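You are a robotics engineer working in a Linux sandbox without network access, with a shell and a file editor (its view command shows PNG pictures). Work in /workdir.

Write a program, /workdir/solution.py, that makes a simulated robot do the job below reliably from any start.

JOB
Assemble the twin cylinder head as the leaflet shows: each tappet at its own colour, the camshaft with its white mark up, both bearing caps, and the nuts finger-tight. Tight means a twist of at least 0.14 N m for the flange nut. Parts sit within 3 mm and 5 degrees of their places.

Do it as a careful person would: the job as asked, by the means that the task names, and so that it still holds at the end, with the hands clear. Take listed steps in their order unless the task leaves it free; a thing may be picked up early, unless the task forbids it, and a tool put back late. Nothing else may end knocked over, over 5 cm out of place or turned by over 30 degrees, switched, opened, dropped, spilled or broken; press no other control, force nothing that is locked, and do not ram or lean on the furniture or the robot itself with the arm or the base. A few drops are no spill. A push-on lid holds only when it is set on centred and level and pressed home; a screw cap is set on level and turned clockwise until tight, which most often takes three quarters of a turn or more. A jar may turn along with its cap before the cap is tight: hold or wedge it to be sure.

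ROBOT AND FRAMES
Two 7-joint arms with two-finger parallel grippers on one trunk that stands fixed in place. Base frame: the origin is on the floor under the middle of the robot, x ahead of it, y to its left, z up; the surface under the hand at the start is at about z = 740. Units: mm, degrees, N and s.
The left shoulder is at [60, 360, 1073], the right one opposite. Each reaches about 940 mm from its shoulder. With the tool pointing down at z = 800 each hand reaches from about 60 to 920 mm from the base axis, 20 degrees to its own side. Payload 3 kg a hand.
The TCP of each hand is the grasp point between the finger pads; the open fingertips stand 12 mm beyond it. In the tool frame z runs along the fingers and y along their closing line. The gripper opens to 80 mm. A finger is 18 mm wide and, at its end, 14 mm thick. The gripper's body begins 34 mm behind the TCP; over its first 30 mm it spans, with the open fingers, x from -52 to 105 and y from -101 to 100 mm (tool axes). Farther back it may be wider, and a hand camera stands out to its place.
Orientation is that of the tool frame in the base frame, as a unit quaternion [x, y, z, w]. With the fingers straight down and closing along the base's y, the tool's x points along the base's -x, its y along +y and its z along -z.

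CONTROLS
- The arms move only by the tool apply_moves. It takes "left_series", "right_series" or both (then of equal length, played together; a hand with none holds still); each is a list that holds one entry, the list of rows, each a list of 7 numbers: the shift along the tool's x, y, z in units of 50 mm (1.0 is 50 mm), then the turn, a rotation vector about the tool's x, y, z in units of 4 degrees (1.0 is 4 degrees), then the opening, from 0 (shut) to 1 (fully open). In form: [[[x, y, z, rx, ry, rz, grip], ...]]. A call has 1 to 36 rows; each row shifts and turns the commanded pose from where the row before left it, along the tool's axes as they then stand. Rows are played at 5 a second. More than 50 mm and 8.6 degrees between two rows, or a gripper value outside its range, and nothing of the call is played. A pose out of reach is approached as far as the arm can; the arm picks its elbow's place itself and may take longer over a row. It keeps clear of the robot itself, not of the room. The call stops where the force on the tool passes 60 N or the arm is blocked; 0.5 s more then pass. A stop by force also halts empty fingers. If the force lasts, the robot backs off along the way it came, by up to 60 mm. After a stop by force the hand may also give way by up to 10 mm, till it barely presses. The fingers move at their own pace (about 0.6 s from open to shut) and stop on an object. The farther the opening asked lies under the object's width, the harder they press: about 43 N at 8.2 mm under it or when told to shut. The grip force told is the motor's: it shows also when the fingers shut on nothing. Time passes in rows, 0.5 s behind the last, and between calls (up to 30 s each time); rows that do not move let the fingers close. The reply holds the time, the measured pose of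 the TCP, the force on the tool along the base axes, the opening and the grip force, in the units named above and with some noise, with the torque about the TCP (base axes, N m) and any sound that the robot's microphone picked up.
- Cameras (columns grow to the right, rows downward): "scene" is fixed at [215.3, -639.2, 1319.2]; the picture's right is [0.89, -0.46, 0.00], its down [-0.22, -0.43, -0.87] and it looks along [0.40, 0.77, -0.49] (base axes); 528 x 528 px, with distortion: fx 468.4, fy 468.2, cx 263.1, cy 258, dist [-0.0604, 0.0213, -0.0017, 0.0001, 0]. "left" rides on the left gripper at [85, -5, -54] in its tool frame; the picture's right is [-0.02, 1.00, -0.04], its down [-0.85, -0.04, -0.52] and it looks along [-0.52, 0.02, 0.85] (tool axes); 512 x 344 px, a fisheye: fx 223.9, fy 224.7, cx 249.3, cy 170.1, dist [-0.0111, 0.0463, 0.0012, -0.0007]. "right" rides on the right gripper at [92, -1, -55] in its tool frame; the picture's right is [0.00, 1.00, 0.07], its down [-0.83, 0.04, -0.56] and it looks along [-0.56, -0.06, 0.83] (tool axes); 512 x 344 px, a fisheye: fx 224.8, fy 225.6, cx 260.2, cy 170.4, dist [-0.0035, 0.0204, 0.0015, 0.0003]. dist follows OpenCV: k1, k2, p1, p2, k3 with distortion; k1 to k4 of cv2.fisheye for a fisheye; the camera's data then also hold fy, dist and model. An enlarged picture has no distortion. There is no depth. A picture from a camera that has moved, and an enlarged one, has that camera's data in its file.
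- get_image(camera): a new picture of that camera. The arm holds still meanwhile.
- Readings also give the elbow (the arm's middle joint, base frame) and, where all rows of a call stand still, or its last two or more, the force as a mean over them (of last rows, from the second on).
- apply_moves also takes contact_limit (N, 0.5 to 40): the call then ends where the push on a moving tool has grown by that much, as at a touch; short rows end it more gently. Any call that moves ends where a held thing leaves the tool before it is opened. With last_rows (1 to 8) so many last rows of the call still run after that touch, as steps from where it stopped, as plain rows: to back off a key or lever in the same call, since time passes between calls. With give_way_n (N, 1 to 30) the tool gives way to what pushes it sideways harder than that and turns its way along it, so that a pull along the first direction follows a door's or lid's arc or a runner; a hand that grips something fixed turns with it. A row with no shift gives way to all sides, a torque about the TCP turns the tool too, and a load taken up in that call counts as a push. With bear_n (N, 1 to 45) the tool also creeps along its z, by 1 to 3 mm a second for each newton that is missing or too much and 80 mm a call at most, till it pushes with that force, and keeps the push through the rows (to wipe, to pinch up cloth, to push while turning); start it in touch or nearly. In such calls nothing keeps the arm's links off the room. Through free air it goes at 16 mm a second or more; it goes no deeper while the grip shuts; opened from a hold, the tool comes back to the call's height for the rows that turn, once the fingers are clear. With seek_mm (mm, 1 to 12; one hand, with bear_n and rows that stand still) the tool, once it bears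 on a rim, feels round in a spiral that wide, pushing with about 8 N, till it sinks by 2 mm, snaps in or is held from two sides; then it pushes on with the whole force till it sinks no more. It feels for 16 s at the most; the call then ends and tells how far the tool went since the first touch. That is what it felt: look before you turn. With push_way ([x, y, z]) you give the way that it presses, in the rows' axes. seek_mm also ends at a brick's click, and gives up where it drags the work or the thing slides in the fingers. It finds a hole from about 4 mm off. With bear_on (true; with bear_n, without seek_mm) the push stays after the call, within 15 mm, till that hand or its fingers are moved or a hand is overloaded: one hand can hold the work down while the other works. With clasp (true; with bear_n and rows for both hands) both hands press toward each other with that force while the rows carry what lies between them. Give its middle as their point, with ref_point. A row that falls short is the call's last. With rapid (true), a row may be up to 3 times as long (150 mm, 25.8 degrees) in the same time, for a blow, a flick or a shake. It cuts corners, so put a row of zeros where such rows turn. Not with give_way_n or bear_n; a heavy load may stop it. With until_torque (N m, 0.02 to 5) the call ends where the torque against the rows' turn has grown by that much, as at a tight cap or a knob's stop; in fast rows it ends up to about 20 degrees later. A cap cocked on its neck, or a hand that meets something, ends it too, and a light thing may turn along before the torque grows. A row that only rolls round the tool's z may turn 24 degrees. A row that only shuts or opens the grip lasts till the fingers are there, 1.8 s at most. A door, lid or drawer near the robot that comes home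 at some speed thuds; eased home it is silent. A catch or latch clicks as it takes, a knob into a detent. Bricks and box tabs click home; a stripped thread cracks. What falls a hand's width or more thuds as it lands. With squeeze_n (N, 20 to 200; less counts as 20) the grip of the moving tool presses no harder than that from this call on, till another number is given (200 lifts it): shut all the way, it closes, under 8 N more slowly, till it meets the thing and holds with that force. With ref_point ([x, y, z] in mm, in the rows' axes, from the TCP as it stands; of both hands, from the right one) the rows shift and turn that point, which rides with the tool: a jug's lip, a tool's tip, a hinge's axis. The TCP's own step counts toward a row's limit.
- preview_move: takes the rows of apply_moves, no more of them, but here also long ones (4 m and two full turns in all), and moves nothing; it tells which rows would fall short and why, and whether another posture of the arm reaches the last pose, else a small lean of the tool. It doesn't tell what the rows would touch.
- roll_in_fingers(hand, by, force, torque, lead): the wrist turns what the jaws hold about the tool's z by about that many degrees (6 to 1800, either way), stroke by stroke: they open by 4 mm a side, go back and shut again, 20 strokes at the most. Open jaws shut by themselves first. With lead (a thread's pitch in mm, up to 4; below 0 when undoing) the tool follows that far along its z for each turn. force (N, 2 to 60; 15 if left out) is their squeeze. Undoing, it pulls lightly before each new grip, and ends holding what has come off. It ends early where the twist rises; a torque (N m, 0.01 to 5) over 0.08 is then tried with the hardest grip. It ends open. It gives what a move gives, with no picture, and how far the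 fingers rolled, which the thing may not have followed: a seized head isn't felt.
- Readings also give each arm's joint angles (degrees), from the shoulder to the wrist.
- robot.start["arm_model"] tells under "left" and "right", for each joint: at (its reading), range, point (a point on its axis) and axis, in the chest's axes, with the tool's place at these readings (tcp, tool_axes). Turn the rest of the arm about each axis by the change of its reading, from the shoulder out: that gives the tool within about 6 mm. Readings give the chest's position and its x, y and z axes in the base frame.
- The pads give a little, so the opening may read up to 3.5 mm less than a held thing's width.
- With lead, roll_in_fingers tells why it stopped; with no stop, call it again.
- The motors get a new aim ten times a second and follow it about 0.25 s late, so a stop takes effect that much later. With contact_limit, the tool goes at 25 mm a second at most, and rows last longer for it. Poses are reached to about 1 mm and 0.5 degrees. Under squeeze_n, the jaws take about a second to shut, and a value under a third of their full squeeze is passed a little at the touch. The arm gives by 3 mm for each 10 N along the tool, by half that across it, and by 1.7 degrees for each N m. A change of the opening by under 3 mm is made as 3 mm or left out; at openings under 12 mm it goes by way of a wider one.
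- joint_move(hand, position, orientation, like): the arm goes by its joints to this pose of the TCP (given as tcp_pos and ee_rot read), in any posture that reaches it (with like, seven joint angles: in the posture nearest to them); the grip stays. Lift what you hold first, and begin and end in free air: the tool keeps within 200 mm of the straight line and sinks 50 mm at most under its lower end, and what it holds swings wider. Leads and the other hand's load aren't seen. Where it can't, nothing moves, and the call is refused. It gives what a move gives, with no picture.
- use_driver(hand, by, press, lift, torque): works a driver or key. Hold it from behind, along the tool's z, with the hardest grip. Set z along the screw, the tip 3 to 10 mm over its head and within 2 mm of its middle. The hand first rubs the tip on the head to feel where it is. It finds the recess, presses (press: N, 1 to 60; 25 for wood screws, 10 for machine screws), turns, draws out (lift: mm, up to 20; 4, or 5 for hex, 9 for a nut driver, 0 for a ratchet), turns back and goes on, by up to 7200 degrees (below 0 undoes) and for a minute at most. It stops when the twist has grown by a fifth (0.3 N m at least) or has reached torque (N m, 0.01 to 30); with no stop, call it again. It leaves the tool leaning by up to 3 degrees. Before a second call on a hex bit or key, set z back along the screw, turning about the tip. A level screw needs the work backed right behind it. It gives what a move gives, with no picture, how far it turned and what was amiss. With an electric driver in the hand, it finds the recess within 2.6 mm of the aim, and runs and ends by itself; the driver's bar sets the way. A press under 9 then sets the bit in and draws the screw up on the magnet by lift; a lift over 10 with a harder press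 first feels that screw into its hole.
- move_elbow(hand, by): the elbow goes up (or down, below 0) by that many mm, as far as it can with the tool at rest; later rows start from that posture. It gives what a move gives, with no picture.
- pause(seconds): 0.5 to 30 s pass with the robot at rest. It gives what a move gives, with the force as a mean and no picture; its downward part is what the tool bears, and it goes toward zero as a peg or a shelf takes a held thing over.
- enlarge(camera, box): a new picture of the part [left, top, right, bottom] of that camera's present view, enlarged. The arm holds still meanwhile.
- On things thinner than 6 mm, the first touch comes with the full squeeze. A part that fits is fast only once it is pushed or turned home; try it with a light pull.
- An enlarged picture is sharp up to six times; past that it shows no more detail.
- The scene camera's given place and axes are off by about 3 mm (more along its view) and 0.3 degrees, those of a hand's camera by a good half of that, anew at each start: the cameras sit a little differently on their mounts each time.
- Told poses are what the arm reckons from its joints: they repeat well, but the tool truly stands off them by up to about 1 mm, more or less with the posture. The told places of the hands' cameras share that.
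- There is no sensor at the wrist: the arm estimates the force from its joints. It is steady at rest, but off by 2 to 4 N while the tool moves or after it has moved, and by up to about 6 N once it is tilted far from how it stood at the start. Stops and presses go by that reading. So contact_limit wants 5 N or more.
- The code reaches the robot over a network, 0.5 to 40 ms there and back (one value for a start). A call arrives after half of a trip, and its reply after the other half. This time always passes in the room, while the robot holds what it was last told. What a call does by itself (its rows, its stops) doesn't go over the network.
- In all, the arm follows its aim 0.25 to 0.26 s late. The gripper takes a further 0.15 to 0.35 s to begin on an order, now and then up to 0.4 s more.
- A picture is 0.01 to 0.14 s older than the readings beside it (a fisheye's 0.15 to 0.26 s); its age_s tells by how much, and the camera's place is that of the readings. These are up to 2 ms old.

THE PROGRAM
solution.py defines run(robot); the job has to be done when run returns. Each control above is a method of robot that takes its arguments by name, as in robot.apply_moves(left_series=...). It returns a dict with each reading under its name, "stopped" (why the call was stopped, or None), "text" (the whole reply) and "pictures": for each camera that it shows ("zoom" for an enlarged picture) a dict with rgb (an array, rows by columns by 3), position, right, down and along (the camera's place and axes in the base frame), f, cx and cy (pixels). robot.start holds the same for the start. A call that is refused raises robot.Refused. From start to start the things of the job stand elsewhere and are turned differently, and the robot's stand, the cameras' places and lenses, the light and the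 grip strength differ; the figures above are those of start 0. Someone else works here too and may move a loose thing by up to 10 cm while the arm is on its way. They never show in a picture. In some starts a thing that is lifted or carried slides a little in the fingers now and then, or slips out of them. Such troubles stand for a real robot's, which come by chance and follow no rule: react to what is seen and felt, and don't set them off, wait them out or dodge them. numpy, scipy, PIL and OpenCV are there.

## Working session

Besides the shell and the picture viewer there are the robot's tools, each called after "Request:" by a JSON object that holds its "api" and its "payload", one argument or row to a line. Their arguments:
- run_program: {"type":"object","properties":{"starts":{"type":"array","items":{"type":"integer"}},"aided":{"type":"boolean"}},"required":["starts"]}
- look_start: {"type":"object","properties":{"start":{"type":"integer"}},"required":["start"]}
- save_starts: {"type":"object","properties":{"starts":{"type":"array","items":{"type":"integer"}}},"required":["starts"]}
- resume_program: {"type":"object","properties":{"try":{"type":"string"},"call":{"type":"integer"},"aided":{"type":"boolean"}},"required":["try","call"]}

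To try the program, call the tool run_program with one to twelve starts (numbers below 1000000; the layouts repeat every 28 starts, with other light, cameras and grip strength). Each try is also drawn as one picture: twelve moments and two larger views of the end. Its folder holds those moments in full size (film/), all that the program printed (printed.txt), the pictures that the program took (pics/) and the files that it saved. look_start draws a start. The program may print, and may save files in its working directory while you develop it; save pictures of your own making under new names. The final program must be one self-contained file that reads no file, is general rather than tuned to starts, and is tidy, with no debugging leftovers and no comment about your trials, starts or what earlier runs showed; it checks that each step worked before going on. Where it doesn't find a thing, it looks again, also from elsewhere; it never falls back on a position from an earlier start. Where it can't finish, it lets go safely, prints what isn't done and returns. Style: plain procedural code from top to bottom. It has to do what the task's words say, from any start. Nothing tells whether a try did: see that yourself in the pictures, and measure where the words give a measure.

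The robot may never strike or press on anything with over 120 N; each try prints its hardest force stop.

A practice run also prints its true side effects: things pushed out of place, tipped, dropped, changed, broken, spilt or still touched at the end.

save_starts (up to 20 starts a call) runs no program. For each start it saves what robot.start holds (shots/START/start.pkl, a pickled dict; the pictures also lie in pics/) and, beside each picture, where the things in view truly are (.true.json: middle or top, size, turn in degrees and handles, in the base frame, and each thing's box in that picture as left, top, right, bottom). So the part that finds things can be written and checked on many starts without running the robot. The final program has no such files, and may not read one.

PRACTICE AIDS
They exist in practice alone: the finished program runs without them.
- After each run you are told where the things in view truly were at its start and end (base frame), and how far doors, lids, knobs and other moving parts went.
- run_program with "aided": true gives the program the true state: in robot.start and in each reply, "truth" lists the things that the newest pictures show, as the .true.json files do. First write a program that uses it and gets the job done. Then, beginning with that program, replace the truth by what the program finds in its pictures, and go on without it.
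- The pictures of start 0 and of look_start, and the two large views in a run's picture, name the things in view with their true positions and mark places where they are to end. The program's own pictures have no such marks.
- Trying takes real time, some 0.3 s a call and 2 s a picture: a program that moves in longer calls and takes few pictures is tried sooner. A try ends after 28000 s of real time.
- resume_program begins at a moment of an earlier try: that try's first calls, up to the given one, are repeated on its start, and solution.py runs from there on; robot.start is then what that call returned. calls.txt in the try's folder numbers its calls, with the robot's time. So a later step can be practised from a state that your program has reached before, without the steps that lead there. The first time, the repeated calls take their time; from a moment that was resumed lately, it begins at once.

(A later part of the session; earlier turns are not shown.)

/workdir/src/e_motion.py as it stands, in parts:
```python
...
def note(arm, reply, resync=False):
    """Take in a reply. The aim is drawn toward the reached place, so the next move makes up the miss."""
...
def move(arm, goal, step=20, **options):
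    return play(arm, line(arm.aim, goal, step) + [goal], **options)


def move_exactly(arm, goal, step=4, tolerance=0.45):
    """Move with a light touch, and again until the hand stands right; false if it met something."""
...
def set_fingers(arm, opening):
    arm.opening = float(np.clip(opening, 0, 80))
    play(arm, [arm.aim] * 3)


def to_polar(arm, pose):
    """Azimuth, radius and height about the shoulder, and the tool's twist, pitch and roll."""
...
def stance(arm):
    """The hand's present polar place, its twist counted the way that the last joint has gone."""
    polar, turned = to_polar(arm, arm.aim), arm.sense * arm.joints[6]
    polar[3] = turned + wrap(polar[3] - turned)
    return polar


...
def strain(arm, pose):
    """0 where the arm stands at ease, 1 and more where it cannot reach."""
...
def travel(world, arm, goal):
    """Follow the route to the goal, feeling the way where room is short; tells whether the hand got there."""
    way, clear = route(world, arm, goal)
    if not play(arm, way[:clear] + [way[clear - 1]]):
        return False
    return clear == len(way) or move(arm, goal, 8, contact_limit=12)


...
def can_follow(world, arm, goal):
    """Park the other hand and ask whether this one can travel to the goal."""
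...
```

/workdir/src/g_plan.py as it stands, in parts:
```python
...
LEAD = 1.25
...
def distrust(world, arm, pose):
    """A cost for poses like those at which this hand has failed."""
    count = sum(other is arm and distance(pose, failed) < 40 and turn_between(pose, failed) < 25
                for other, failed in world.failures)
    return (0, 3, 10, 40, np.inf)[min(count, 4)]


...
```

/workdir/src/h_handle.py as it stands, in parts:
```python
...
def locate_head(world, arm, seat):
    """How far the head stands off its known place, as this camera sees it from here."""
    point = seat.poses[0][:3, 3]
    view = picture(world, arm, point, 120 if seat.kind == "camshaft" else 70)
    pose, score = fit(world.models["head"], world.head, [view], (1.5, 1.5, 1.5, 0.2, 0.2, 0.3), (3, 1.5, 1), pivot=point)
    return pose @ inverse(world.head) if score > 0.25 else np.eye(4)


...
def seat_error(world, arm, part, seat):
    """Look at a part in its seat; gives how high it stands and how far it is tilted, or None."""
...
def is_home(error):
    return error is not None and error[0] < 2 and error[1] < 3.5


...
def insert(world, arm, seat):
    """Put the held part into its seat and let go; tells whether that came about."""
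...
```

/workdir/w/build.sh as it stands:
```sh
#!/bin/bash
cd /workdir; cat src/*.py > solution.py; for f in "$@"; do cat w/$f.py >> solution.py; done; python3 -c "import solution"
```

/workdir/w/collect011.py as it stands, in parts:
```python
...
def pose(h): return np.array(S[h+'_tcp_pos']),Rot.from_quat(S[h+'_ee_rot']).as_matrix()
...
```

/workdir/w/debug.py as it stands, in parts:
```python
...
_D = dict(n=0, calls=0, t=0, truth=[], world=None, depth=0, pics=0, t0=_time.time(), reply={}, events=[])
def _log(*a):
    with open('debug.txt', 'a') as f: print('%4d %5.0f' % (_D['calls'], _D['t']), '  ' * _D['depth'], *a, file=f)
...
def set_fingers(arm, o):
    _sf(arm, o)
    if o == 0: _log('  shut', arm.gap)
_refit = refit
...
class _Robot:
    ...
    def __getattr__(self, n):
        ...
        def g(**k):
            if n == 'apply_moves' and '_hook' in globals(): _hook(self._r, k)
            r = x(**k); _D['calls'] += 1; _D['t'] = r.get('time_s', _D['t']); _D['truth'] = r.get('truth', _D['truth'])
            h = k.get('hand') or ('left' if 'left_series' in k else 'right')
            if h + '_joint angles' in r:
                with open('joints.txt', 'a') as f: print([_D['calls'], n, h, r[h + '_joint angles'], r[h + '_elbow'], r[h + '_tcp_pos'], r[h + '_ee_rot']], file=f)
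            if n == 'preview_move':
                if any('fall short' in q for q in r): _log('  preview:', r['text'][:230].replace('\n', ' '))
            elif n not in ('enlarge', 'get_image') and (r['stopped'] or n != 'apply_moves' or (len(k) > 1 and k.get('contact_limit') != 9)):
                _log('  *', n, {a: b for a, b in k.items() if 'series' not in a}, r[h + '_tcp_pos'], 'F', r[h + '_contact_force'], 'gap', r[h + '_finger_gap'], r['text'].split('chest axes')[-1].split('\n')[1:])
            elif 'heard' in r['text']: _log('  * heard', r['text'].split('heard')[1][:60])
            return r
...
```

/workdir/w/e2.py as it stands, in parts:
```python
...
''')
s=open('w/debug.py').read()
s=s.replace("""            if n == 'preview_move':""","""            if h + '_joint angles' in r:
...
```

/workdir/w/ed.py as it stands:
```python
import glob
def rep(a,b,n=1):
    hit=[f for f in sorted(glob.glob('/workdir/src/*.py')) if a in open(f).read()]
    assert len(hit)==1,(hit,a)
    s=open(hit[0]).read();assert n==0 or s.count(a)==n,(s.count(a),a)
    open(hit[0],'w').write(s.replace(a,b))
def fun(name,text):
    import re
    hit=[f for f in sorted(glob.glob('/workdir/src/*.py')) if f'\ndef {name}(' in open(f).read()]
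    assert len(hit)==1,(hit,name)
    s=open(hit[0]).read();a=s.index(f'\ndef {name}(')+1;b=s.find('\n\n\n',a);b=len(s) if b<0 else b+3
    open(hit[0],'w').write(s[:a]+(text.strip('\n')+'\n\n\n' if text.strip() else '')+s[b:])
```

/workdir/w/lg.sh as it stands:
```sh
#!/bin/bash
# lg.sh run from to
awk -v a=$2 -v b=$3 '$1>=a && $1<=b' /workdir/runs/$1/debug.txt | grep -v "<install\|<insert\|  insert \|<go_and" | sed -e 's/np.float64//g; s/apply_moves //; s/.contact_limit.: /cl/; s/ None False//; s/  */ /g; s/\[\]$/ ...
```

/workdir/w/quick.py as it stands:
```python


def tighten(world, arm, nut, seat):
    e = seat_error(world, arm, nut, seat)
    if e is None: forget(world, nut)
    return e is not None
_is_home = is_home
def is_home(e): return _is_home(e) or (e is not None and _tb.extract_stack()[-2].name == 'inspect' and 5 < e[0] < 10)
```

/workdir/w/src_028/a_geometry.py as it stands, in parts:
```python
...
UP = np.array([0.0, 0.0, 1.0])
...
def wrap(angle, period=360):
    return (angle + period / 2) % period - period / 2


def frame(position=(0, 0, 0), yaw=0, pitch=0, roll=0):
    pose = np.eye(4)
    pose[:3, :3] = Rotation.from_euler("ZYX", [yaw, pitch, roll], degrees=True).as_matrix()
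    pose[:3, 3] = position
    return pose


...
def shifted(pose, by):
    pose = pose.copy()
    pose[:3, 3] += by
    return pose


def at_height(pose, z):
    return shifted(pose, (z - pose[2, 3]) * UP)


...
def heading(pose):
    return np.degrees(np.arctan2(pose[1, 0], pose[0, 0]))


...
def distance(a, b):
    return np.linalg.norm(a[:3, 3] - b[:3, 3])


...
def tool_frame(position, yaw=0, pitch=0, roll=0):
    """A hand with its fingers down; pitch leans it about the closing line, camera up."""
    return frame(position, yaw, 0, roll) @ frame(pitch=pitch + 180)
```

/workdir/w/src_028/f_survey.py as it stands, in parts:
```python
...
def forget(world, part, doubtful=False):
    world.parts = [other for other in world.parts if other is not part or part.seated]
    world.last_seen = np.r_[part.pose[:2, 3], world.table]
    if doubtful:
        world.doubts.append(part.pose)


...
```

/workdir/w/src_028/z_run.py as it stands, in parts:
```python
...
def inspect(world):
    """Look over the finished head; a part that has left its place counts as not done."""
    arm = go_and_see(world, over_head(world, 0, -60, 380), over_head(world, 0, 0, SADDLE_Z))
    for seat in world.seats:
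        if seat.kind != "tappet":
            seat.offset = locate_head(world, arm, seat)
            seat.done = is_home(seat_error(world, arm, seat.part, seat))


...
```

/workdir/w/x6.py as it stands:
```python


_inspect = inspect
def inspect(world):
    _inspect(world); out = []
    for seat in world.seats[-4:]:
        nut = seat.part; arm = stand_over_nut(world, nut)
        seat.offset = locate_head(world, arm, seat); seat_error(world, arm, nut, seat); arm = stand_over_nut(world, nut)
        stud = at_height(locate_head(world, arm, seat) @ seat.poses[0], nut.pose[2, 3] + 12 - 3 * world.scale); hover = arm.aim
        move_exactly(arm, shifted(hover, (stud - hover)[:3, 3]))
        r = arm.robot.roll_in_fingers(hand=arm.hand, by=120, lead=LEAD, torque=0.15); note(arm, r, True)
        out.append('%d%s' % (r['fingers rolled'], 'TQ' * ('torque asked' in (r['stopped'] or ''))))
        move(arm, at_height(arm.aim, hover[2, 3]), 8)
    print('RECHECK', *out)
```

Request:
{"api": "resume_program", "payload": {
  "try": "033_start140",
  "call": 425,
  "aided": true
}}

```text
start 140: the program ran to its end; ended at 2800 s after 1130 calls; force stops 0; side effects: the hand isn't clear of ch nut1; picture: runs/035_start140/film.png
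truly, at the start (base frame, mm): red tappet middle [542.0, 429.0, 754.0], turned 46.0 degrees; yellow tappet middle [489.0, 508.0, 754.0], turned -53.0 degrees; green tappet middle [624.0, 403.0, 754.0], turned 122.0 degrees; blue tappet middle [566.0, 330.0, 754.0], turned -146.0 degrees; camshaft middle [493.0, 134.0, 775.0], turned -95.0 degrees; bearing cap middle [655.0, -123.0, 750.0], turned -148.0 degrees; bearing cap middle [662.0, -261.0, 750.0], turned 98.0 degrees; flange nut middle [445.0, -126.0, 748.0], turned -157.0 degrees; flange nut middle [449.0, -187.0, 748.0], turned 12.0 degrees; flange nut middle [512.0, -41.0, 748.0], turned 15.0 degrees; flange nut middle [547.0, -198.0, 748.0], turned 101.0 degrees; leaflet middle [1004.0, -32.0, 869.0], turned -101.0 degrees
truly, at the end (base frame, mm): red tappet middle [676.0, 166.0, 835.0], turned -8.0 degrees; yellow tappet middle [673.0, 125.0, 835.0], turned -14.0 degrees; green tappet middle [669.0, 83.0, 835.0], turned 118.0 degrees; blue tappet middle [665.0, 41.0, 835.0], turned -168.0 degrees; camshaft middle [672.0, 119.0, 864.0], turned -95.0 degrees; bearing cap middle [679.0, 203.0, 874.0], turned -95.0 degrees; bearing cap middle [662.0, 5.0, 874.0], turned 84.0 degrees; flange nut middle [709.0, 200.0, 890.0], turned 110.0 degrees; flange nut middle [691.0, 2.0, 890.0], turned -85.0 degrees; flange nut middle [650.0, 205.0, 890.0], turned -75.0 degrees; flange nut middle [633.0, 8.0, 890.0], turned 3.0 degrees; leaflet middle [1004.0, -32.0, 869.0], turned -101.0 degrees
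free 3:-0.06(0.01)/130/g24.6 6:-0.14(0.01)/130/g24.6 3:-0.00(0.00)/130/g24.6 0:0.01(0.01)/130/g24.6
cw -3:0.03(0.05)/128/g12.9 -6:0.12(0.06)/125/g12.9 -9:-0.01(0.03)/122/g12.9 -11:0.16(0.08)/120/g12.9 -14:0.22(0.08)/117/g12.9 -17:0.27(0.07)/115/g13.1 -20:0.30(0.08)/112/g13.1 -23:0.19(0.08)/110/g13.1 -26:0.47(0.06)/109/g13.1 -29:0.42(0.06)/108/g13.3
ccw -25:0.20(0.06)/107/g12.9 -21:-0.09(0.03)/108/g12.9 -16:-0.26(0.03)/111/g13.1 -11:-0.22(0.04)/117/g13.1 -6:-0.23(0.04)/123/g12.9 -0:0.00(0.03)/129/g12.9 5:0.06(0.02)/135/g12.9 10:-0.01(0.02)/140/g12.9 15:0.13(0.01)/145/g12.9 20:-0.01(0.01)/150/g12.9 25:-0.20(0.01)/155/g12.9 30:0.03(0.01)/160/g12.9 35:-0.10(0.01)/165/g12.9 40:0.01(0.01)/170/g12.9 45:-0.00(0.01)/175/g12.9 50:-0.01(0.01)/180/g12.9
cw 45:-0.02(0.00)/175/g12.9 40:0.12(0.00)/170/g12.9 35:-0.00(0.01)/165/g12.9 30:-0.02(0.01)/160/g12.9 25:-0.02(0.01)/155/g12.9 20:0.07(0.01)/150/g12.9 15:-0.01(0.01)/145/g12.9 10:-0.01(0.02)/140/g12.9 5:-0.10(0.02)/135/g12.9 0:0.03(0.02)/130/g12.9 -5:0.10(0.08)/126/g12.9 -9:0.06(0.04)/122/g12.9 -14:0.11(0.06)/117/g12.9 -19:0.22(0.06)/113/g13.1 -24:0.18(0.03)/111/g13.3 -29:0.23(0.06)/110/g13.8
free 3:0.01(0.01)/-63/g23.7 6:-0.05(0.01)/-63/g23.7 3:0.02(0.01)/-63/g23.7 0:-0.00(0.01)/-63/g23.7
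cw -3:-0.06(0.05)/-66/g12.9 -5:0.11(0.04)/-69/g12.9 -9:0.04(0.05)/-72/g12.9 -12:0.10(0.06)/-74/g12.9 -14:0.22(0.05)/-77/g12.9 -17:0.23(0.04)/-79/g12.9 -20:0.24(0.05)/-82/g13.1 -23:0.22(0.05)/-84/g13.1 -26:0.16(0.06)/-86/g13.1 -29:0.26(0.05)/-87/g13.3
ccw -25:0.09(0.05)/-87/g12.9 -21:-0.19(0.05)/-86/g12.9 -15:-0.26(0.03)/-82/g13.1 -11:-0.27(0.03)/-76/g12.9 -5:-0.10(0.03)/-70/g12.9 -0:-0.13(0.01)/-65/g12.9 5:-0.04(0.03)/-59/g12.9 10:-0.11(0.01)/-54/g12.9 15:0.02(0.01)/-49/g12.9 20:-0.04(0.01)/-44/g12.9 25:-0.01(0.00)/-39/g12.9 30:-0.09(0.01)/-34/g12.9 35:-0.02(0.01)/-29/g12.9 40:0.09(0.01)/-24/g12.9 45:-0.04(0.01)/-19/g12.9 50:-0.04(0.01)/-14/g12.9
cw 45:-0.15(0.01)/-19/g12.9 40:-0.06(0.01)/-24/g12.9 35:-0.10(0.01)/-29/g12.9 30:-0.10(0.01)/-34/g12.9 25:0.07(0.00)/-39/g12.9 20:-0.01(0.01)/-44/g12.9 15:-0.10(0.01)/-49/g12.9 10:-0.00(0.01)/-54/g12.9 5:-0.00(0.03)/-59/g12.9 0:-0.06(0.03)/-64/g12.9 -5:0.01(0.04)/-69/g12.9 -9:0.12(0.07)/-73/g12.9 -14:0.19(0.04)/-77/g12.9 -19:0.22(0.05)/-81/g13.1 -24:0.22(0.03)/-83/g13.1 -29:0.22(0.05)/-85/g13.8
TRUE tap4 1.3/0 cam1 1.4/1 cap2 1.3/0 nut4 1.2/0
real 1969 cpu 3
```

```bash
cd /workdir && cat > w/e4.py <<'EOF'
import sys; sys.path.insert(0,'w')
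from ed import *
fun('stand_over_nut','''
def stand_over_nut(world, nut):
    """Bring a hand upright over a nut, its pads facing two flats and its wrist free to turn; gives that arm."""
    options = []
    for arm, yaw in itertools.product(world.arms, range(-5, 355, 60)):
        tool = tool_frame(nut.pose[:3, 3] + 35 * UP, heading(nut.pose) + yaw)
        effort = max(strain(arm, tool @ frame(yaw=turn)) for turn in (0, 45, 90))
        detour = abs(to_polar(arm, tool) - stance(arm))[3] / 90 + distance(arm.aim, tool) / 150
        options.append((4 * effort + detour + distrust(world, arm, tool), arm, tool))
    for _, arm, tool in sorted(options, key=lambda option: option[0]):
        arm.opening = 24.0
        if can_follow(world, arm, tool) and travel(world, arm, tool):
            return arm
    raise RuntimeError("no hand gets to a nut to turn it")
''')
fun('turn_nut','''
def run_down(arm):
    """Roll the nut between the fingers until its twist rises."""
    for _ in range(3):
        reply = arm.robot.roll_in_fingers(hand=arm.hand, by=900, lead=LEAD, torque=0.18)
        note(arm, reply, resync=True)
        if reply["stopped"]:
            return


def twist_home(arm):
    """Turn a nut with the hardest grip; tells whether it came to a stand.

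    The torque reading is too coarse for so light a twist. But the nut's corners wedge the pads apart
    only once it takes all that the fingers can give, which is well over 0.14 N m.
    """
    set_fingers(arm, 0)
    gaps = [arm.gap]
    while gaps[-1] < min(gaps) + 0.65 and len(gaps) < 18:
        play(arm, [arm.aim @ frame(yaw=turn) for turn in (2, 4, 6, 6)])
        gaps.append(arm.gap)
    set_fingers(arm, 24)
    return gaps[-1] >= min(gaps) + 0.65
''')
fun('tighten','''
def tighten(world, arm, nut, seat):
    """Run a nut down its stud and twist it home; false if it has left the stud."""
    snug = tight = False
    for _ in range(12):
        seat.offset = locate_head(world, arm, seat)
        error = seat_error(world, arm, nut, seat)
        if error is None:
            forget(world, nut)
            return False
        if tight and is_home(error):
            return True
        arm = stand_over_nut(world, nut)
        hover, stud = arm.aim, locate_head(world, arm, seat) @ seat.poses[0]
        flats = at_height(shifted(hover, (stud - hover)[:3, 3]), nut.pose[2, 3] + 12 - 3 * world.scale)
        if not move_exactly(arm, flats):
            world.failures.append((arm, hover))
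        elif snug:
            snug, tight = False, twist_home(arm)
        else:
            run_down(arm)
            snug, tight = True, False
        move(arm, at_height(arm.aim, hover[2, 3]), 8)
    raise RuntimeError("a nut does not come tight")
''')
open('w/x6.py','w').write('''

def _yaw(arm, p):
    T = [t for t in arm.robot.get_image(camera=arm.hand).get('truth', []) if 'nut' in t['name'] and np.linalg.norm(np.array(t['centre'])[:2] - p[:2]) < 15]
    return T[0]['yaw'] if T else np.nan
_twist_home = twist_home
def twist_home(arm):
    global play
    p = arm.tool[:3, 3]; a = _yaw(arm, p); G = []; _play = play
    def play(*x, **k): r = _play(*x, **k); G.append(arm.gap); return r
    r = _twist_home(arm); play = _play; d = wrap(a - _yaw(arm, p))
    _log('twist', r, d, G); _D.setdefault('tw', []).append('%.0f%s' % (d, '' if r else '?')); return r
_inspect = inspect
def inspect(world):
    _inspect(world); _D['tw'].append('| again')
    for seat in world.seats[-4:]:
        nut = seat.part; arm = stand_over_nut(world, nut)
        seat.offset = locate_head(world, arm, seat); seat_error(world, arm, nut, seat); arm = stand_over_nut(world, nut)
        stud = at_height(locate_head(world, arm, seat) @ seat.poses[0], nut.pose[2, 3] + 12 - 3 * world.scale); hover = arm.aim
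        move_exactly(arm, shifted(hover, (stud - hover)[:3, 3])); twist_home(arm)
        move(arm, at_height(arm.aim, hover[2, 3]), 8)
    print('TWIST', *_D['tw'])
''')
EOF
python3 w/e4.py && w/build.sh debug x6
```

```text
(no output)
```

Request:
{"api": "run_program", "payload": {
  "starts": [148,152,168,169,170,171,172,174],
  "aided": true
}}

```text
start 148: the program ran to its end; ended at 1435 s after 526 calls; force stops 0; side effects: none; picture: runs/036_start148/film.png
truly, at the start (base frame, mm): red tappet middle [474.0, 258.0, 754.0], turned 104.0 degrees; yellow tappet middle [588.0, 324.0, 754.0], turned -106.0 degrees; green tappet middle [499.0, 339.0, 754.0], turned 94.0 degrees; blue tappet middle [343.0, 280.0, 754.0], turned 1.0 degrees; camshaft middle [406.0, 125.0, 773.0], turned -87.0 degrees; bearing cap middle [587.0, -67.0, 750.0], turned -21.0 degrees; bearing cap middle [588.0, -208.0, 750.0], turned -109.0 degrees; flange nut middle [364.0, -3.0, 748.0], turned 176.0 degrees; flange nut middle [566.0, -317.0, 748.0], turned 138.0 degrees; flange nut middle [466.0, -26.0, 748.0], turned -102.0 degrees; flange nut middle [420.0, -94.0, 748.0], turned -108.0 degrees; leaflet middle [833.0, 115.0, 874.0], turned -100.0 degrees
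truly, at the end (base frame, mm): red tappet middle [584.0, 179.0, 830.0], turned 17.0 degrees; yellow tappet middle [586.0, 139.0, 830.0], turned -110.0 degrees; green tappet middle [588.0, 100.0, 830.0], turned 95.0 degrees; blue tappet middle [590.0, 62.0, 830.0], turned 94.0 degrees; camshaft middle [586.0, 134.0, 857.0], turned -87.0 degrees; bearing cap middle [582.0, 213.0, 866.0], turned -87.0 degrees; bearing cap middle [591.0, 28.0, 866.0], turned -87.0 degrees; flange nut middle [564.0, 26.0, 881.0], turned -108.0 degrees; flange nut middle [619.0, 29.0, 881.0], turned -151.0 degrees; flange nut middle [610.0, 214.0, 881.0], turned -29.0 degrees; flange nut middle [555.0, 211.0, 881.0], turned -33.0 degrees
TWIST 2 4 1 1 | again 8 0 6 0
The cylinder head is assembled.
TRUE tap4 2.1/0 cam1 2.7/0 cap2 3.0/0 nut4 2.1/0
real 1391 cpu 103 measure_held@175 pick@177 look_again@198 pick@198

start 152: the program ran to its end; ended at 1376 s after 503 calls; force stops 0; side effects: none; picture: runs/036_start152/film.png
truly, at the start (base frame, mm): red tappet middle [474.0, 358.0, 759.0], turned 154.0 degrees; yellow tappet middle [400.0, 287.0, 759.0], turned 122.0 degrees; green tappet middle [443.0, 271.0, 759.0], turned -99.0 degrees; blue tappet middle [614.0, 357.0, 759.0], turned 177.0 degrees; camshaft middle [440.0, 58.0, 779.0], turned -90.0 degrees; bearing cap middle [693.0, -176.0, 755.0], turned -121.0 degrees; bearing cap middle [696.0, -244.0, 755.0], turned 70.0 degrees; flange nut middle [422.0, -154.0, 753.0], turned -61.0 degrees; flange nut middle [499.0, -136.0, 753.0], turned 98.0 degrees; flange nut middle [588.0, -245.0, 753.0], turned -53.0 degrees; flange nut middle [460.0, -213.0, 753.0], turned -67.0 degrees
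truly, at the end (base frame, mm): red tappet middle [620.0, 102.0, 836.0], turned 65.0 degrees; yellow tappet middle [620.0, 63.0, 836.0], turned 122.0 degrees; green tappet middle [620.0, 23.0, 836.0], turned -100.0 degrees; blue tappet middle [619.0, -16.0, 836.0], turned 147.0 degrees; camshaft middle [620.0, 57.0, 862.0], turned -90.0 degrees; bearing cap middle [619.0, -49.0, 871.0], turned -91.0 degrees; bearing cap middle [620.0, 136.0, 871.0], turned 88.0 degrees; flange nut middle [647.0, -50.0, 887.0], turned 115.0 degrees; flange nut middle [648.0, 136.0, 887.0], turned -80.0 degrees; flange nut middle [592.0, -49.0, 887.0], turned 132.0 degrees; flange nut middle [593.0, 136.0, 887.0], turned 116.0 degrees
TWIST 11 6 13 6 | again 10 5 9 4
The cylinder head is assembled.
TRUE tap4 2.0/0 cam1 1.7/0 cap2 1.9/0 nut4 2.1/0
real 1276 cpu 91 measure_held@62 pick@64 look_again@67 pick@67

start 168: the program ran to its end; ended at 1310 s after 526 calls; force stops 0; side effects: none; picture: runs/036_start168/film.png
truly, at the start (base frame, mm): red tappet middle [542.0, 429.0, 754.0], turned 46.0 degrees; yellow tappet middle [489.0, 508.0, 754.0], turned -53.0 degrees; green tappet middle [624.0, 403.0, 754.0], turned 122.0 degrees; blue tappet middle [566.0, 330.0, 754.0], turned -146.0 degrees; camshaft middle [493.0, 134.0, 775.0], turned -95.0 degrees; bearing cap middle [655.0, -123.0, 750.0], turned -148.0 degrees; bearing cap middle [662.0, -261.0, 750.0], turned 98.0 degrees; flange nut middle [445.0, -126.0, 748.0], turned -157.0 degrees; flange nut middle [449.0, -187.0, 748.0], turned 12.0 degrees; flange nut middle [512.0, -41.0, 748.0], turned 15.0 degrees; flange nut middle [547.0, -198.0, 748.0], turned 101.0 degrees
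truly, at the end (base frame, mm): red tappet middle [676.0, 167.0, 835.0], turned 98.0 degrees; yellow tappet middle [673.0, 125.0, 835.0], turned -59.0 degrees; green tappet middle [669.0, 83.0, 835.0], turned 118.0 degrees; blue tappet middle [665.0, 42.0, 835.0], turned -151.0 degrees; camshaft middle [672.0, 118.0, 864.0], turned -95.0 degrees; bearing cap middle [662.0, 5.0, 874.0], turned -94.0 degrees; bearing cap middle [679.0, 203.0, 874.0], turned -95.0 degrees; flange nut middle [709.0, 200.0, 890.0], turned 111.0 degrees; flange nut middle [650.0, 205.0, 890.0], turned -84.0 degrees; flange nut middle [691.0, 2.0, 890.0], turned -84.0 degrees; flange nut middle [633.0, 8.0, 890.0], turned 6.0 degrees
TWIST 8 11 6 9 | again 10 1 12 0
The cylinder head is assembled.
TRUE tap4 2.4/0 cam1 0.6/0 cap2 0.9/0 nut4 1.6/0
real 1214 cpu 101 travel@66 line_up@66 line_up@78

start 169: the program ran to its end; ended at 1359 s after 537 calls; force stops 0; side effects: none; picture: runs/036_start169/film.png
truly, at the start (base frame, mm): red tappet middle [436.0, 366.0, 745.0], turned 84.0 degrees; yellow tappet middle [673.0, 397.0, 745.0], turned -89.0 degrees; green tappet middle [400.0, 323.0, 745.0], turned -118.0 degrees; blue tappet middle [545.0, 350.0, 745.0], turned 39.0 degrees; camshaft middle [512.0, 112.0, 765.0], turned -79.0 degrees; bearing cap middle [792.0, -85.0, 741.0], turned 174.0 degrees; bearing cap middle [783.0, -209.0, 741.0], turned 175.0 degrees; flange nut middle [612.0, -113.0, 739.0], turned 25.0 degrees; flange nut middle [640.0, -161.0, 739.0], turned -3.0 degrees; flange nut middle [625.0, -81.0, 739.0], turned 162.0 degrees; flange nut middle [687.0, -242.0, 739.0], turned -168.0 degrees
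truly, at the end (base frame, mm): red tappet middle [680.0, 191.0, 823.0], turned 5.0 degrees; yellow tappet middle [687.0, 152.0, 823.0], turned -86.0 degrees; green tappet middle [695.0, 113.0, 823.0], turned -144.0 degrees; blue tappet middle [702.0, 74.0, 823.0], turned 27.0 degrees; camshaft middle [689.0, 146.0, 850.0], turned -79.0 degrees; bearing cap middle [709.0, 40.0, 859.0], turned 101.0 degrees; bearing cap middle [673.0, 226.0, 859.0], turned 100.0 degrees; flange nut middle [646.0, 220.0, 875.0], turned 120.0 degrees; flange nut middle [737.0, 45.0, 875.0], turned -97.0 degrees; flange nut middle [701.0, 231.0, 875.0], turned -98.0 degrees; flange nut middle [682.0, 34.0, 875.0], turned -74.0 degrees
TWIST 22 18 22 23 | again 7 0 6 1
The cylinder head is assembled.
TRUE tap4 1.3/0 cam1 0.3/0 cap2 1.2/0 nut4 0.6/0
real 1296 cpu 99 travel@84 line_up@84 travel@389 line_up@389

start 170: the program ran to its end; ended at 1304 s after 499 calls; force stops 0; side effects: none; picture: runs/036_start170/film.png
truly, at the start (base frame, mm): red tappet middle [608.0, 292.0, 751.0], turned 65.0 degrees; yellow tappet middle [556.0, 342.0, 751.0], turned -142.0 degrees; green tappet middle [447.0, 369.0, 751.0], turned -105.0 degrees; blue tappet middle [532.0, 195.0, 751.0], turned 31.0 degrees; camshaft middle [407.0, 32.0, 758.0], turned 92.0 degrees; bearing cap middle [625.0, -283.0, 747.0], turned -50.0 degrees; bearing cap middle [559.0, -389.0, 747.0], turned -94.0 degrees; flange nut middle [378.0, -185.0, 746.0], turned 95.0 degrees; flange nut middle [392.0, -376.0, 746.0], turned -54.0 degrees; flange nut middle [601.0, -225.0, 746.0], turned -11.0 degrees; flange nut middle [369.0, -248.0, 746.0], turned 164.0 degrees; leaflet middle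 [938.0, -140.0, 877.0], turned -93.0 degrees
truly, at the end (base frame, mm): red tappet middle [618.0, 19.0, 825.0], turned -31.0 degrees; yellow tappet middle [614.0, -19.0, 825.0], turned -149.0 degrees; green tappet middle [609.0, -56.0, 825.0], turned -105.0 degrees; blue tappet middle [606.0, -94.0, 825.0], turned 26.0 degrees; camshaft middle [613.0, -25.0, 851.0], turned -96.0 degrees; bearing cap middle [602.0, -127.0, 860.0], turned -97.0 degrees; bearing cap middle [621.0, 52.0, 860.0], turned -96.0 degrees; flange nut middle [648.0, 49.0, 875.0], turned -129.0 degrees; flange nut middle [576.0, -124.0, 875.0], turned 80.0 degrees; flange nut middle [628.0, -130.0, 875.0], turned 129.0 degrees; flange nut middle [595.0, 55.0, 875.0], turned -69.0 degrees
TWIST 1 8 10 9 | again 17 0 5 1
The cylinder head is assembled.
TRUE tap4 1.3/0 cam1 1.5/0 cap2 1.2/0 nut4 1.2/0
real 1256 cpu 101 pick@149

start 171: the program ran to its end; ended at 1398 s after 506 calls; force stops 0; side effects: none; picture: runs/036_start171/film.png
truly, at the start (base frame, mm): red tappet middle [534.0, 418.0, 759.0], turned 35.0 degrees; yellow tappet middle [618.0, 474.0, 759.0], turned 137.0 degrees; green tappet middle [634.0, 417.0, 759.0], turned 78.0 degrees; blue tappet middle [593.0, 548.0, 759.0], turned 109.0 degrees; camshaft middle [550.0, 166.0, 777.0], turned -90.0 degrees; bearing cap middle [697.0, -41.0, 755.0], turned -74.0 degrees; bearing cap middle [571.0, -40.0, 755.0], turned -158.0 degrees; flange nut middle [705.0, -123.0, 753.0], turned -14.0 degrees; flange nut middle [621.0, -178.0, 753.0], turned 26.0 degrees; flange nut middle [619.0, -48.0, 753.0], turned 49.0 degrees; flange nut middle [745.0, -159.0, 753.0], turned 112.0 degrees
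truly, at the end (base frame, mm): red tappet middle [730.0, 210.0, 831.0], turned -55.0 degrees; yellow tappet middle [730.0, 173.0, 831.0], turned 136.0 degrees; green tappet middle [730.0, 136.0, 831.0], turned 78.0 degrees; blue tappet middle [731.0, 100.0, 831.0], turned 107.0 degrees; camshaft middle [730.0, 168.0, 856.0], turned -90.0 degrees; bearing cap middle [731.0, 67.0, 865.0], turned -90.0 degrees; bearing cap middle [729.0, 243.0, 865.0], turned -90.0 degrees; flange nut middle [757.0, 67.0, 880.0], turned 58.0 degrees; flange nut middle [703.0, 243.0, 880.0], turned -153.0 degrees; flange nut middle [755.0, 243.0, 880.0], turned -137.0 degrees; flange nut middle [705.0, 67.0, 880.0], turned -78.0 degrees
TWIST 1 0 4 0 | again 10 1 10 1
The cylinder head is assembled.
TRUE tap4 1.7/0 cam1 1.6/0 cap2 2.0/0 nut4 1.9/0
real 1313 cpu 93 measure_held@181 line_up@181

start 172: the program ran to its end; ended at 1532 s after 538 calls; force stops 0; side effects: none; picture: runs/036_start172/film.png
truly, at the start (base frame, mm): red tappet middle [446.0, 315.0, 748.0], turned -48.0 degrees; yellow tappet middle [399.0, 47.0, 748.0], turned 115.0 degrees; green tappet middle [511.0, 170.0, 748.0], turned -72.0 degrees; blue tappet middle [440.0, 173.0, 748.0], turned 15.0 degrees; camshaft middle [338.0, -19.0, 769.0], turned -95.0 degrees; bearing cap middle [648.0, -156.0, 744.0], turned -168.0 degrees; bearing cap middle [578.0, -307.0, 744.0], turned 167.0 degrees; flange nut middle [413.0, -253.0, 742.0], turned 57.0 degrees; flange nut middle [430.0, -299.0, 742.0], turned 140.0 degrees; flange nut middle [331.0, -304.0, 742.0], turned 34.0 degrees; flange nut middle [482.0, -327.0, 742.0], turned 178.0 degrees; leaflet middle [808.0, -228.0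, 869.0], turned -102.0 degrees
truly, at the end (base frame, mm): red tappet middle [522.0, 12.0, 828.0], turned -145.0 degrees; yellow tappet middle [518.0, -28.0, 828.0], turned 80.0 degrees; green tappet middle [515.0, -69.0, 828.0], turned -65.0 degrees; blue tappet middle [511.0, -110.0, 828.0], turned -51.0 degrees; camshaft middle [518.0, -33.0, 856.0], turned -95.0 degrees; bearing cap middle [508.0, -145.0, 865.0], turned -95.0 degrees; bearing cap middle [524.0, 49.0, 865.0], turned 86.0 degrees; flange nut middle [496.0, 51.0, 882.0], turned 92.0 degrees; flange nut middle [480.0, -143.0, 882.0], turned -175.0 degrees; flange nut middle [537.0, -147.0, 882.0], turned 76.0 degrees; flange nut middle [553.0, 46.0, 882.0], turned -147.0 degrees
TWIST 110? 13 5 14 13 | again 9 5 10 1
The cylinder head is assembled.
TRUE tap4 3.5/0 cam1 1.5/1 cap2 2.7/0 nut4 2.6/0
real 1420 cpu 97

start 174: the program ran to its end; ended at 1293 s after 486 calls; force stops 0; side effects: none; picture: runs/036_start174/film.png
truly, at the start (base frame, mm): red tappet middle [780.0, -272.0, 752.0], turned 90.0 degrees; yellow tappet middle [569.0, -9.0, 752.0], turned 68.0 degrees; green tappet middle [791.0, -195.0, 752.0], turned 70.0 degrees; blue tappet middle [644.0, -62.0, 752.0], turned -143.0 degrees; camshaft middle [469.0, -277.0, 772.0], turned -121.0 degrees; bearing cap middle [398.0, -475.0, 748.0], turned -78.0 degrees; bearing cap middle [469.0, -644.0, 748.0], turned -102.0 degrees; flange nut middle [297.0, -478.0, 746.0], turned -70.0 degrees; flange nut middle [291.0, -588.0, 746.0], turned -98.0 degrees; flange nut middle [544.0, -590.0, 746.0], turned 43.0 degrees; flange nut middle [469.0, -605.0, 746.0], turned -55.0 degrees
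truly, at the end (base frame, mm): red tappet middle [647.0, -331.0, 830.0], turned 75.0 degrees; yellow tappet middle [627.0, -365.0, 830.0], turned 67.0 degrees; green tappet middle [606.0, -399.0, 830.0], turned 69.0 degrees; camshaft middle [623.0, -371.0, 857.0], turned -121.0 degrees; bearing cap middle [665.0, -301.0, 866.0], turned -121.0 degrees; bearing cap middle [567.0, -464.0, 866.0], turned -122.0 degrees; flange nut middle [543.0, -449.0, 882.0], turned 153.0 degrees; flange nut middle [591.0, -478.0, 882.0], turned 138.0 degrees; flange nut middle [641.0, -286.0, 882.0], turned -88.0 degrees; flange nut middle [689.0, -315.0, 882.0], turned -179.0 degrees
TWIST 5 10 12 9 | again 13 0 6 1
The cylinder head is assembled.
TRUE tap4 1.6/0 cam1 2.2/1 cap2 1.8/0 nut4 1.9/0
real 1226 cpu 84
```

```bash
cd /workdir && cat > w/e5.py <<'EOF'
import sys; sys.path.insert(0,'w')
from ed import *
rep('''def tighten(world, arm, nut, seat):
    """Run a nut down its stud and twist it home; false if it has left the stud."""
    snug = tight = False
''','''def tighten(world, arm, nut, seat, snug=False):
    """Run a nut down its stud, unless it is snug already, and twist it home; false if it has left the stud."""
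    tight = False
''')
rep('''def inspect(world):''','''def retighten(world):
    """Go over the nuts twice more, since each one eases its neighbour on the cap as it comes tight."""
    for seat in [seat for seat in world.seats if seat.kind == "nut"] * 2:
        seat.done = False
        seat.done = tighten(world, stand_over_nut(world, seat.part), seat.part, seat, snug=True)


def inspect(world):''')
rep('''        if seat.kind != "tappet":
            seat.offset''','''        if seat.done and seat.kind != "tappet":
            seat.offset''')
rep('''        inspect(world)
''','''        retighten(world)
        inspect(world)
''')
s=open('w/quick.py').read()
if 'retighten' not in s: open('w/quick.py','w').write(s+'def retighten(world): pass\n')
s=open('w/debug.py').read()
s=s.replace("if o == 0: _log('  shut', arm.gap)","if o == 0: _log('  shut', arm.gap, _D['reply'][arm.hand + '_finger_force'])").replace("            if h + '_joint angles' in r:\n","            if h + '_joint angles' in r:\n                _D['reply'] = r\n")
open('w/debug.py','w').write(s)
EOF
python3 w/e5.py && w/build.sh debug x6; for r in 036_start148:165:180 036_start152:56:68 036_start170:140:152 036_start171:172:186 033_start142:146:180 033_start151:160:168; do IFS=: read a b c <<< $r; echo == $a; w/lg.sh $a $b $c 170 | grep -v "travel.*True\|pick (\|survey\|go_and\|<pick\|look_again.*True"; done 2>&1 | sed -e 's/\([0-9]\)\.[0-9]*\([] ]\)/\1\2/g' | cut -c1-150
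```

```text
== 036_start148
 167 260 fit_camshaft P([586 120 856] y-87 t0.0) -> (P([587 119 855] y-86 t0.4),0.44) [2.3s]
 167 260 refit camshaft 0 (([0.57,-0.61,-0]),([-0.23,0.08,0]))
 167 260 seat_error right {camshaft P([586 120 857] y-87 t0.3) False None} seat -> (-0.17,0.58) [2.8s]
 167 260 <sits_well -> True [2.8s]
 167 260 install seat[581 211 863]
 169 268 plan_grip ({cap P([586 -68 749] y159 t0.0) False None},{cap P([ 587 -207 749 ] y70 t0.3) False None}) seat -> right P([ 589 -207 759] y-19 
 171 274 identify [ 587 -207 740] 10 -> (cap,P([ 588 -207 749] y70 t0.5)) 
 171 274 refit cap 0 (([0.02,-0.01,-0]),([-0.01,-0.07,0]))
 172 274 plan_grip ({cap P([ 588 -207 749] y70 t0.6) False None}) seat -> right P([ 589 -208 759] y-19 t168.0) w29 c0 
 175 282 shut 0.0
 175 282 measure_held right -> False 
 178 286 plan_grip ({cap P([586 -68 749] y159 t0.0) False None},{cap P([ 588 -207 749] y70 t0.6) False None}) seat -> right P([586 -68 758] y69 t1
 180 291 identify [586 -68 740] 10 -> (cap,P([587 -67 749] y159 t0.2)) 
 180 291 refit cap 0 (([0.03,0.08,-0]),([0.07,-0.03,0]))
== 036_start152
 56 81 plan_grip ({tappet P([473 358 759] y-0 t0.0) False red}) seat -> left P([473 358 772] y-0 t180.0) w39 c-0 
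 58 86 identify [473 358 746 ] 10 -> (tappet,P([484 344 759 ] y-0 t0.1)) 
 58 86 refit tappet 0 (([0.08,-0.02,-0]),([-0.02,-0.01,-0]))
 59 86 plan_grip ({tappet P([484 344 758] y-0 t0.1) False red}) seat -> left P([484 344 771] y-0 t179.9) w39 c-1 
 62 93 shut 0.0
 62 93 measure_held left -> False 
 65 97 plan_grip ({tappet P([484 344 758] y-0 t0.1) False red}) seat -> left P([484 344 771] y-30 t179.9) w39 c-0 
 67 100 identify [484 344 746] 10 -> None 
 67 100 refit tappet 0 None
 67 100 forget {tappet P([484 344 758] y-0 t0.1) False red} doubtful=True -> None 
 67 100 look_again left {tappet P([484 344 758] y-0 t0.1) False red} -> False 
== 036_start170
 140 235 refit tappet 0 (([0.08,0.01,-3]),([-0.19,0.4,-0]))
 140 235 seat_error left {tappet P([606 -91 830 ] y-6 t0.4) False blue} seat -> (-1.82,0.45) 
 140 235 <sits_well -> True 
 140 235 install seat[611 -37 850]
 141 235 plan_grip ({camshaft P([406 44 756] y91 t5.0) False None}) seat -> left P([407 3 764] y-88 t145.9) w47 c12 [1.6s]
 144 240 refit camshaft 0 (([1.14,1.87,0]),([-0.02,0.37,-0]))
 145 240 plan_grip ({camshaft P([407 46 757] y91 t5.3) False None}) seat -> left P([409 5 765] y-88 t145.9) w47 c12 [1.6s]
 148 248 * {cl9} [410.1, 4.5, 765] F [-2.3, 0.7, 1] gap 47 ["stopped in row 2 (left hand): the force on the tool changed by as much as was asked; the 
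 150 250 plan_grip ({camshaft P([407 46 757] y91 t5.3) False None}) seat -> left P([406 46 759] y-87 t168.4) w29 c13 [1.7s]
== 036_start171
 173 280 identify [696 -42 745] 10 -> (cap,P([697 -40 754] y106 t0.1)) 
 173 280 refit cap 0 (([-0.36,-0.13,0]),([-0.09,0.13,0]))
 174 280 plan_grip ({cap P([697 -40 754] y106 t0.3) False None}) seat -> left P([677 -46 765] y16 t168.0) w28 c4 
 177 288 shut 18.1
 178 288 refit cap 0 (([-0.33,-0.05,1]),([0.15,0.56,0]))
 178 288 measure_held left -> True 
 178 288 line_up left seat
 181 292 refit cap 0 None
 181 292 measure_held left -> False 
 181 292 <line_up -> None 
 181 292 set_down left seat
 184 302 * {cl8} [550.5, -140.2, 765] F [0.9, 1.8, 4] gap 18 
 186 307 forget {cap P([ 560 -157 755] y29 t0.1) False None} -> None 
 186 307 <set_down -> None 
== 033_start142
 147 243 refit camshaft 0 (([-0.34,2.18,0]),([0.23,-0.03,0]))
 148 243 plan_grip ({camshaft P([405 46 757] y91 t4.2) False None}) seat -> left P([406 4 765] y-88 t146.0) w47 c11 [1.4s]
 154 254 shut 30.0
 156 254 refit camshaft 0 None
 156 254 measure_held left -> False 
 159 259 plan_grip ({camshaft P([405 46 757] y91 t4.2) False None}) seat -> left P([404 46 759] y-87 t166.0) w29 c13 [1.7s]
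 162 264 refit camshaft 0 None
 162 264 forget {camshaft P([405 46 757] y91 t4.2) False None} doubtful=True -> None 
 162 264 look_again left {camshaft P([405 46 757] y91 t4.2) False None} -> False 
 165 269 find_long_thing [393 32 767] 70 -> (P([392 46 767] y87 t0.0),0.32) 
 166 269 fit_camshaft P([392 46 767] y87 t0.0) -> (P([392 44 753] y87 t6.4),0.44) [2.1s]
 168 279 plan_grip ({camshaft P([392 44 753] y87 t6.4) False None}) seat -> right P([390 6 757] y87 t170.9) w29 c18 [1.2s]
 171 286 refit camshaft 0 (([2.46,-0.67,-0]),([0.16,-0.32,0]))
 172 286 plan_grip ({camshaft P([395 44 753] y87 t6.0) False None}) seat -> right P([393 6 757] y88 t170.6) w24 c18 
 175 294 shut 19.0
 177 294 refit camshaft 0 (([-0.57,-0.25,0]),([0.08,0.01,-0]))
 177 294 measure_held right -> True 
 177 294 line_up right seat
 177 294 <line_up -> None 
 177 294 set_down right seat
== 033_start151
 162 254 <line_up -> P([582 357 862] y12 t179.8) 
 162 254 lower_in left seat P([582 357 862] y12 t179.8)
 163 257 <lower_in -> True 
 165 261 sits_well left {cap P([582 357 867 ] y102 t0.2) False None} seat
 166 261 refit cap 0 (([0.,-0.,-2]),([-0.15,-0.03,-0]))
 166 261 seat_error left {cap P([582 357 867 ] y102 t0.2) False None} seat -> (-0.05,0.15) 
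 166 261 <sits_well -> True 
 166 261 install seat[619 185 852]
 166 261 forget {cap P([463 189 744] y12 t89.6) False None} doubtful=True -> None 
 166 261 plan_grip ({cap P([463 189 744] y12 t89.6) False None}) seat -> None [3.1s]
```

```bash
cd /workdir && ls && ls src w runs | head -150 && wc -l src/*.py && cat w/build.sh
```

```text
pics
runs
shots
solution.py
src
start0
w
runs:
002_start1
003_start1
005_start2
005_start4
006_start1
007_start1
008_start1
009_start1
010_start1
011_start0
011_start1
011_start10
011_start11
011_start2
011_start3
011_start4
011_start5
011_start6
011_start7
011_start8
011_start9
012_start0
012_start1
012_start2
012_start3
012_start4
012_start5
013_start13
013_start4
014_start1
015_start1
016_start0
016_start13
016_start2
016_start4
017_start0
017_start13
017_start2
017_start4
018_start0
018_start13
018_start2
018_start4
019_start10
019_start11
019_start3
019_start5
019_start6
019_start7
019_start8
019_start9
020_start10
021_start28
021_start29
021_start3
021_start32
021_start34
021_start35
021_start36
021_start37
022_start36
023_start29
024_start36
025_start31
025_start33
025_start38
025_start40
026_start56
026_start57
026_start58
026_start59
026_start60
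026_start61
026_start62
026_start63
026_start64
026_start65
026_start66
026_start67
027_start84
027_start85
027_start86
027_start87
027_start88
027_start89
027_start90
027_start91
027_start92
027_start93
027_start94
027_start95
028_start112
028_start113
028_start114
028_start115
028_start116
028_start117
028_start96
028_start97
029_start112
029_start113
029_start116
029_start118
029_start119
029_start120
029_start96
029_start97
030_start140
030_start141
030_start142
030_start143
030_start144
030_start145
030_start146
030_start147
030_start148
030_start149
030_start150
030_start151
031_start141
031_start143
031_start147
031_start148
032_start141
032_start143
032_start147
032_start148
033_start140
033_start142
033_start145
033_start148
033_start150
033_start151
033_start152
033_start153
034_start140
035_start140
036_start148
036_start152
036_start168
036_start169
036_start170
036_start171
036_start172
036_start174

src:
a_geometry.py
b_models.py
   88 src/a_geometry.py
  202 src/b_models.py
  203 src/c_vision.py
  352 src/d_finding.py
  284 src/e_motion.py
  205 src/f_survey.py
  159 src/g_plan.py
  324 src/h_handle.py
   68 src/z_run.py
 1885 total
#!/bin/bash
cd /workdir; cat src/*.py > solution.py; for f in "$@"; do cat w/$f.py >> solution.py; done; python3 -c "import solution"
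```

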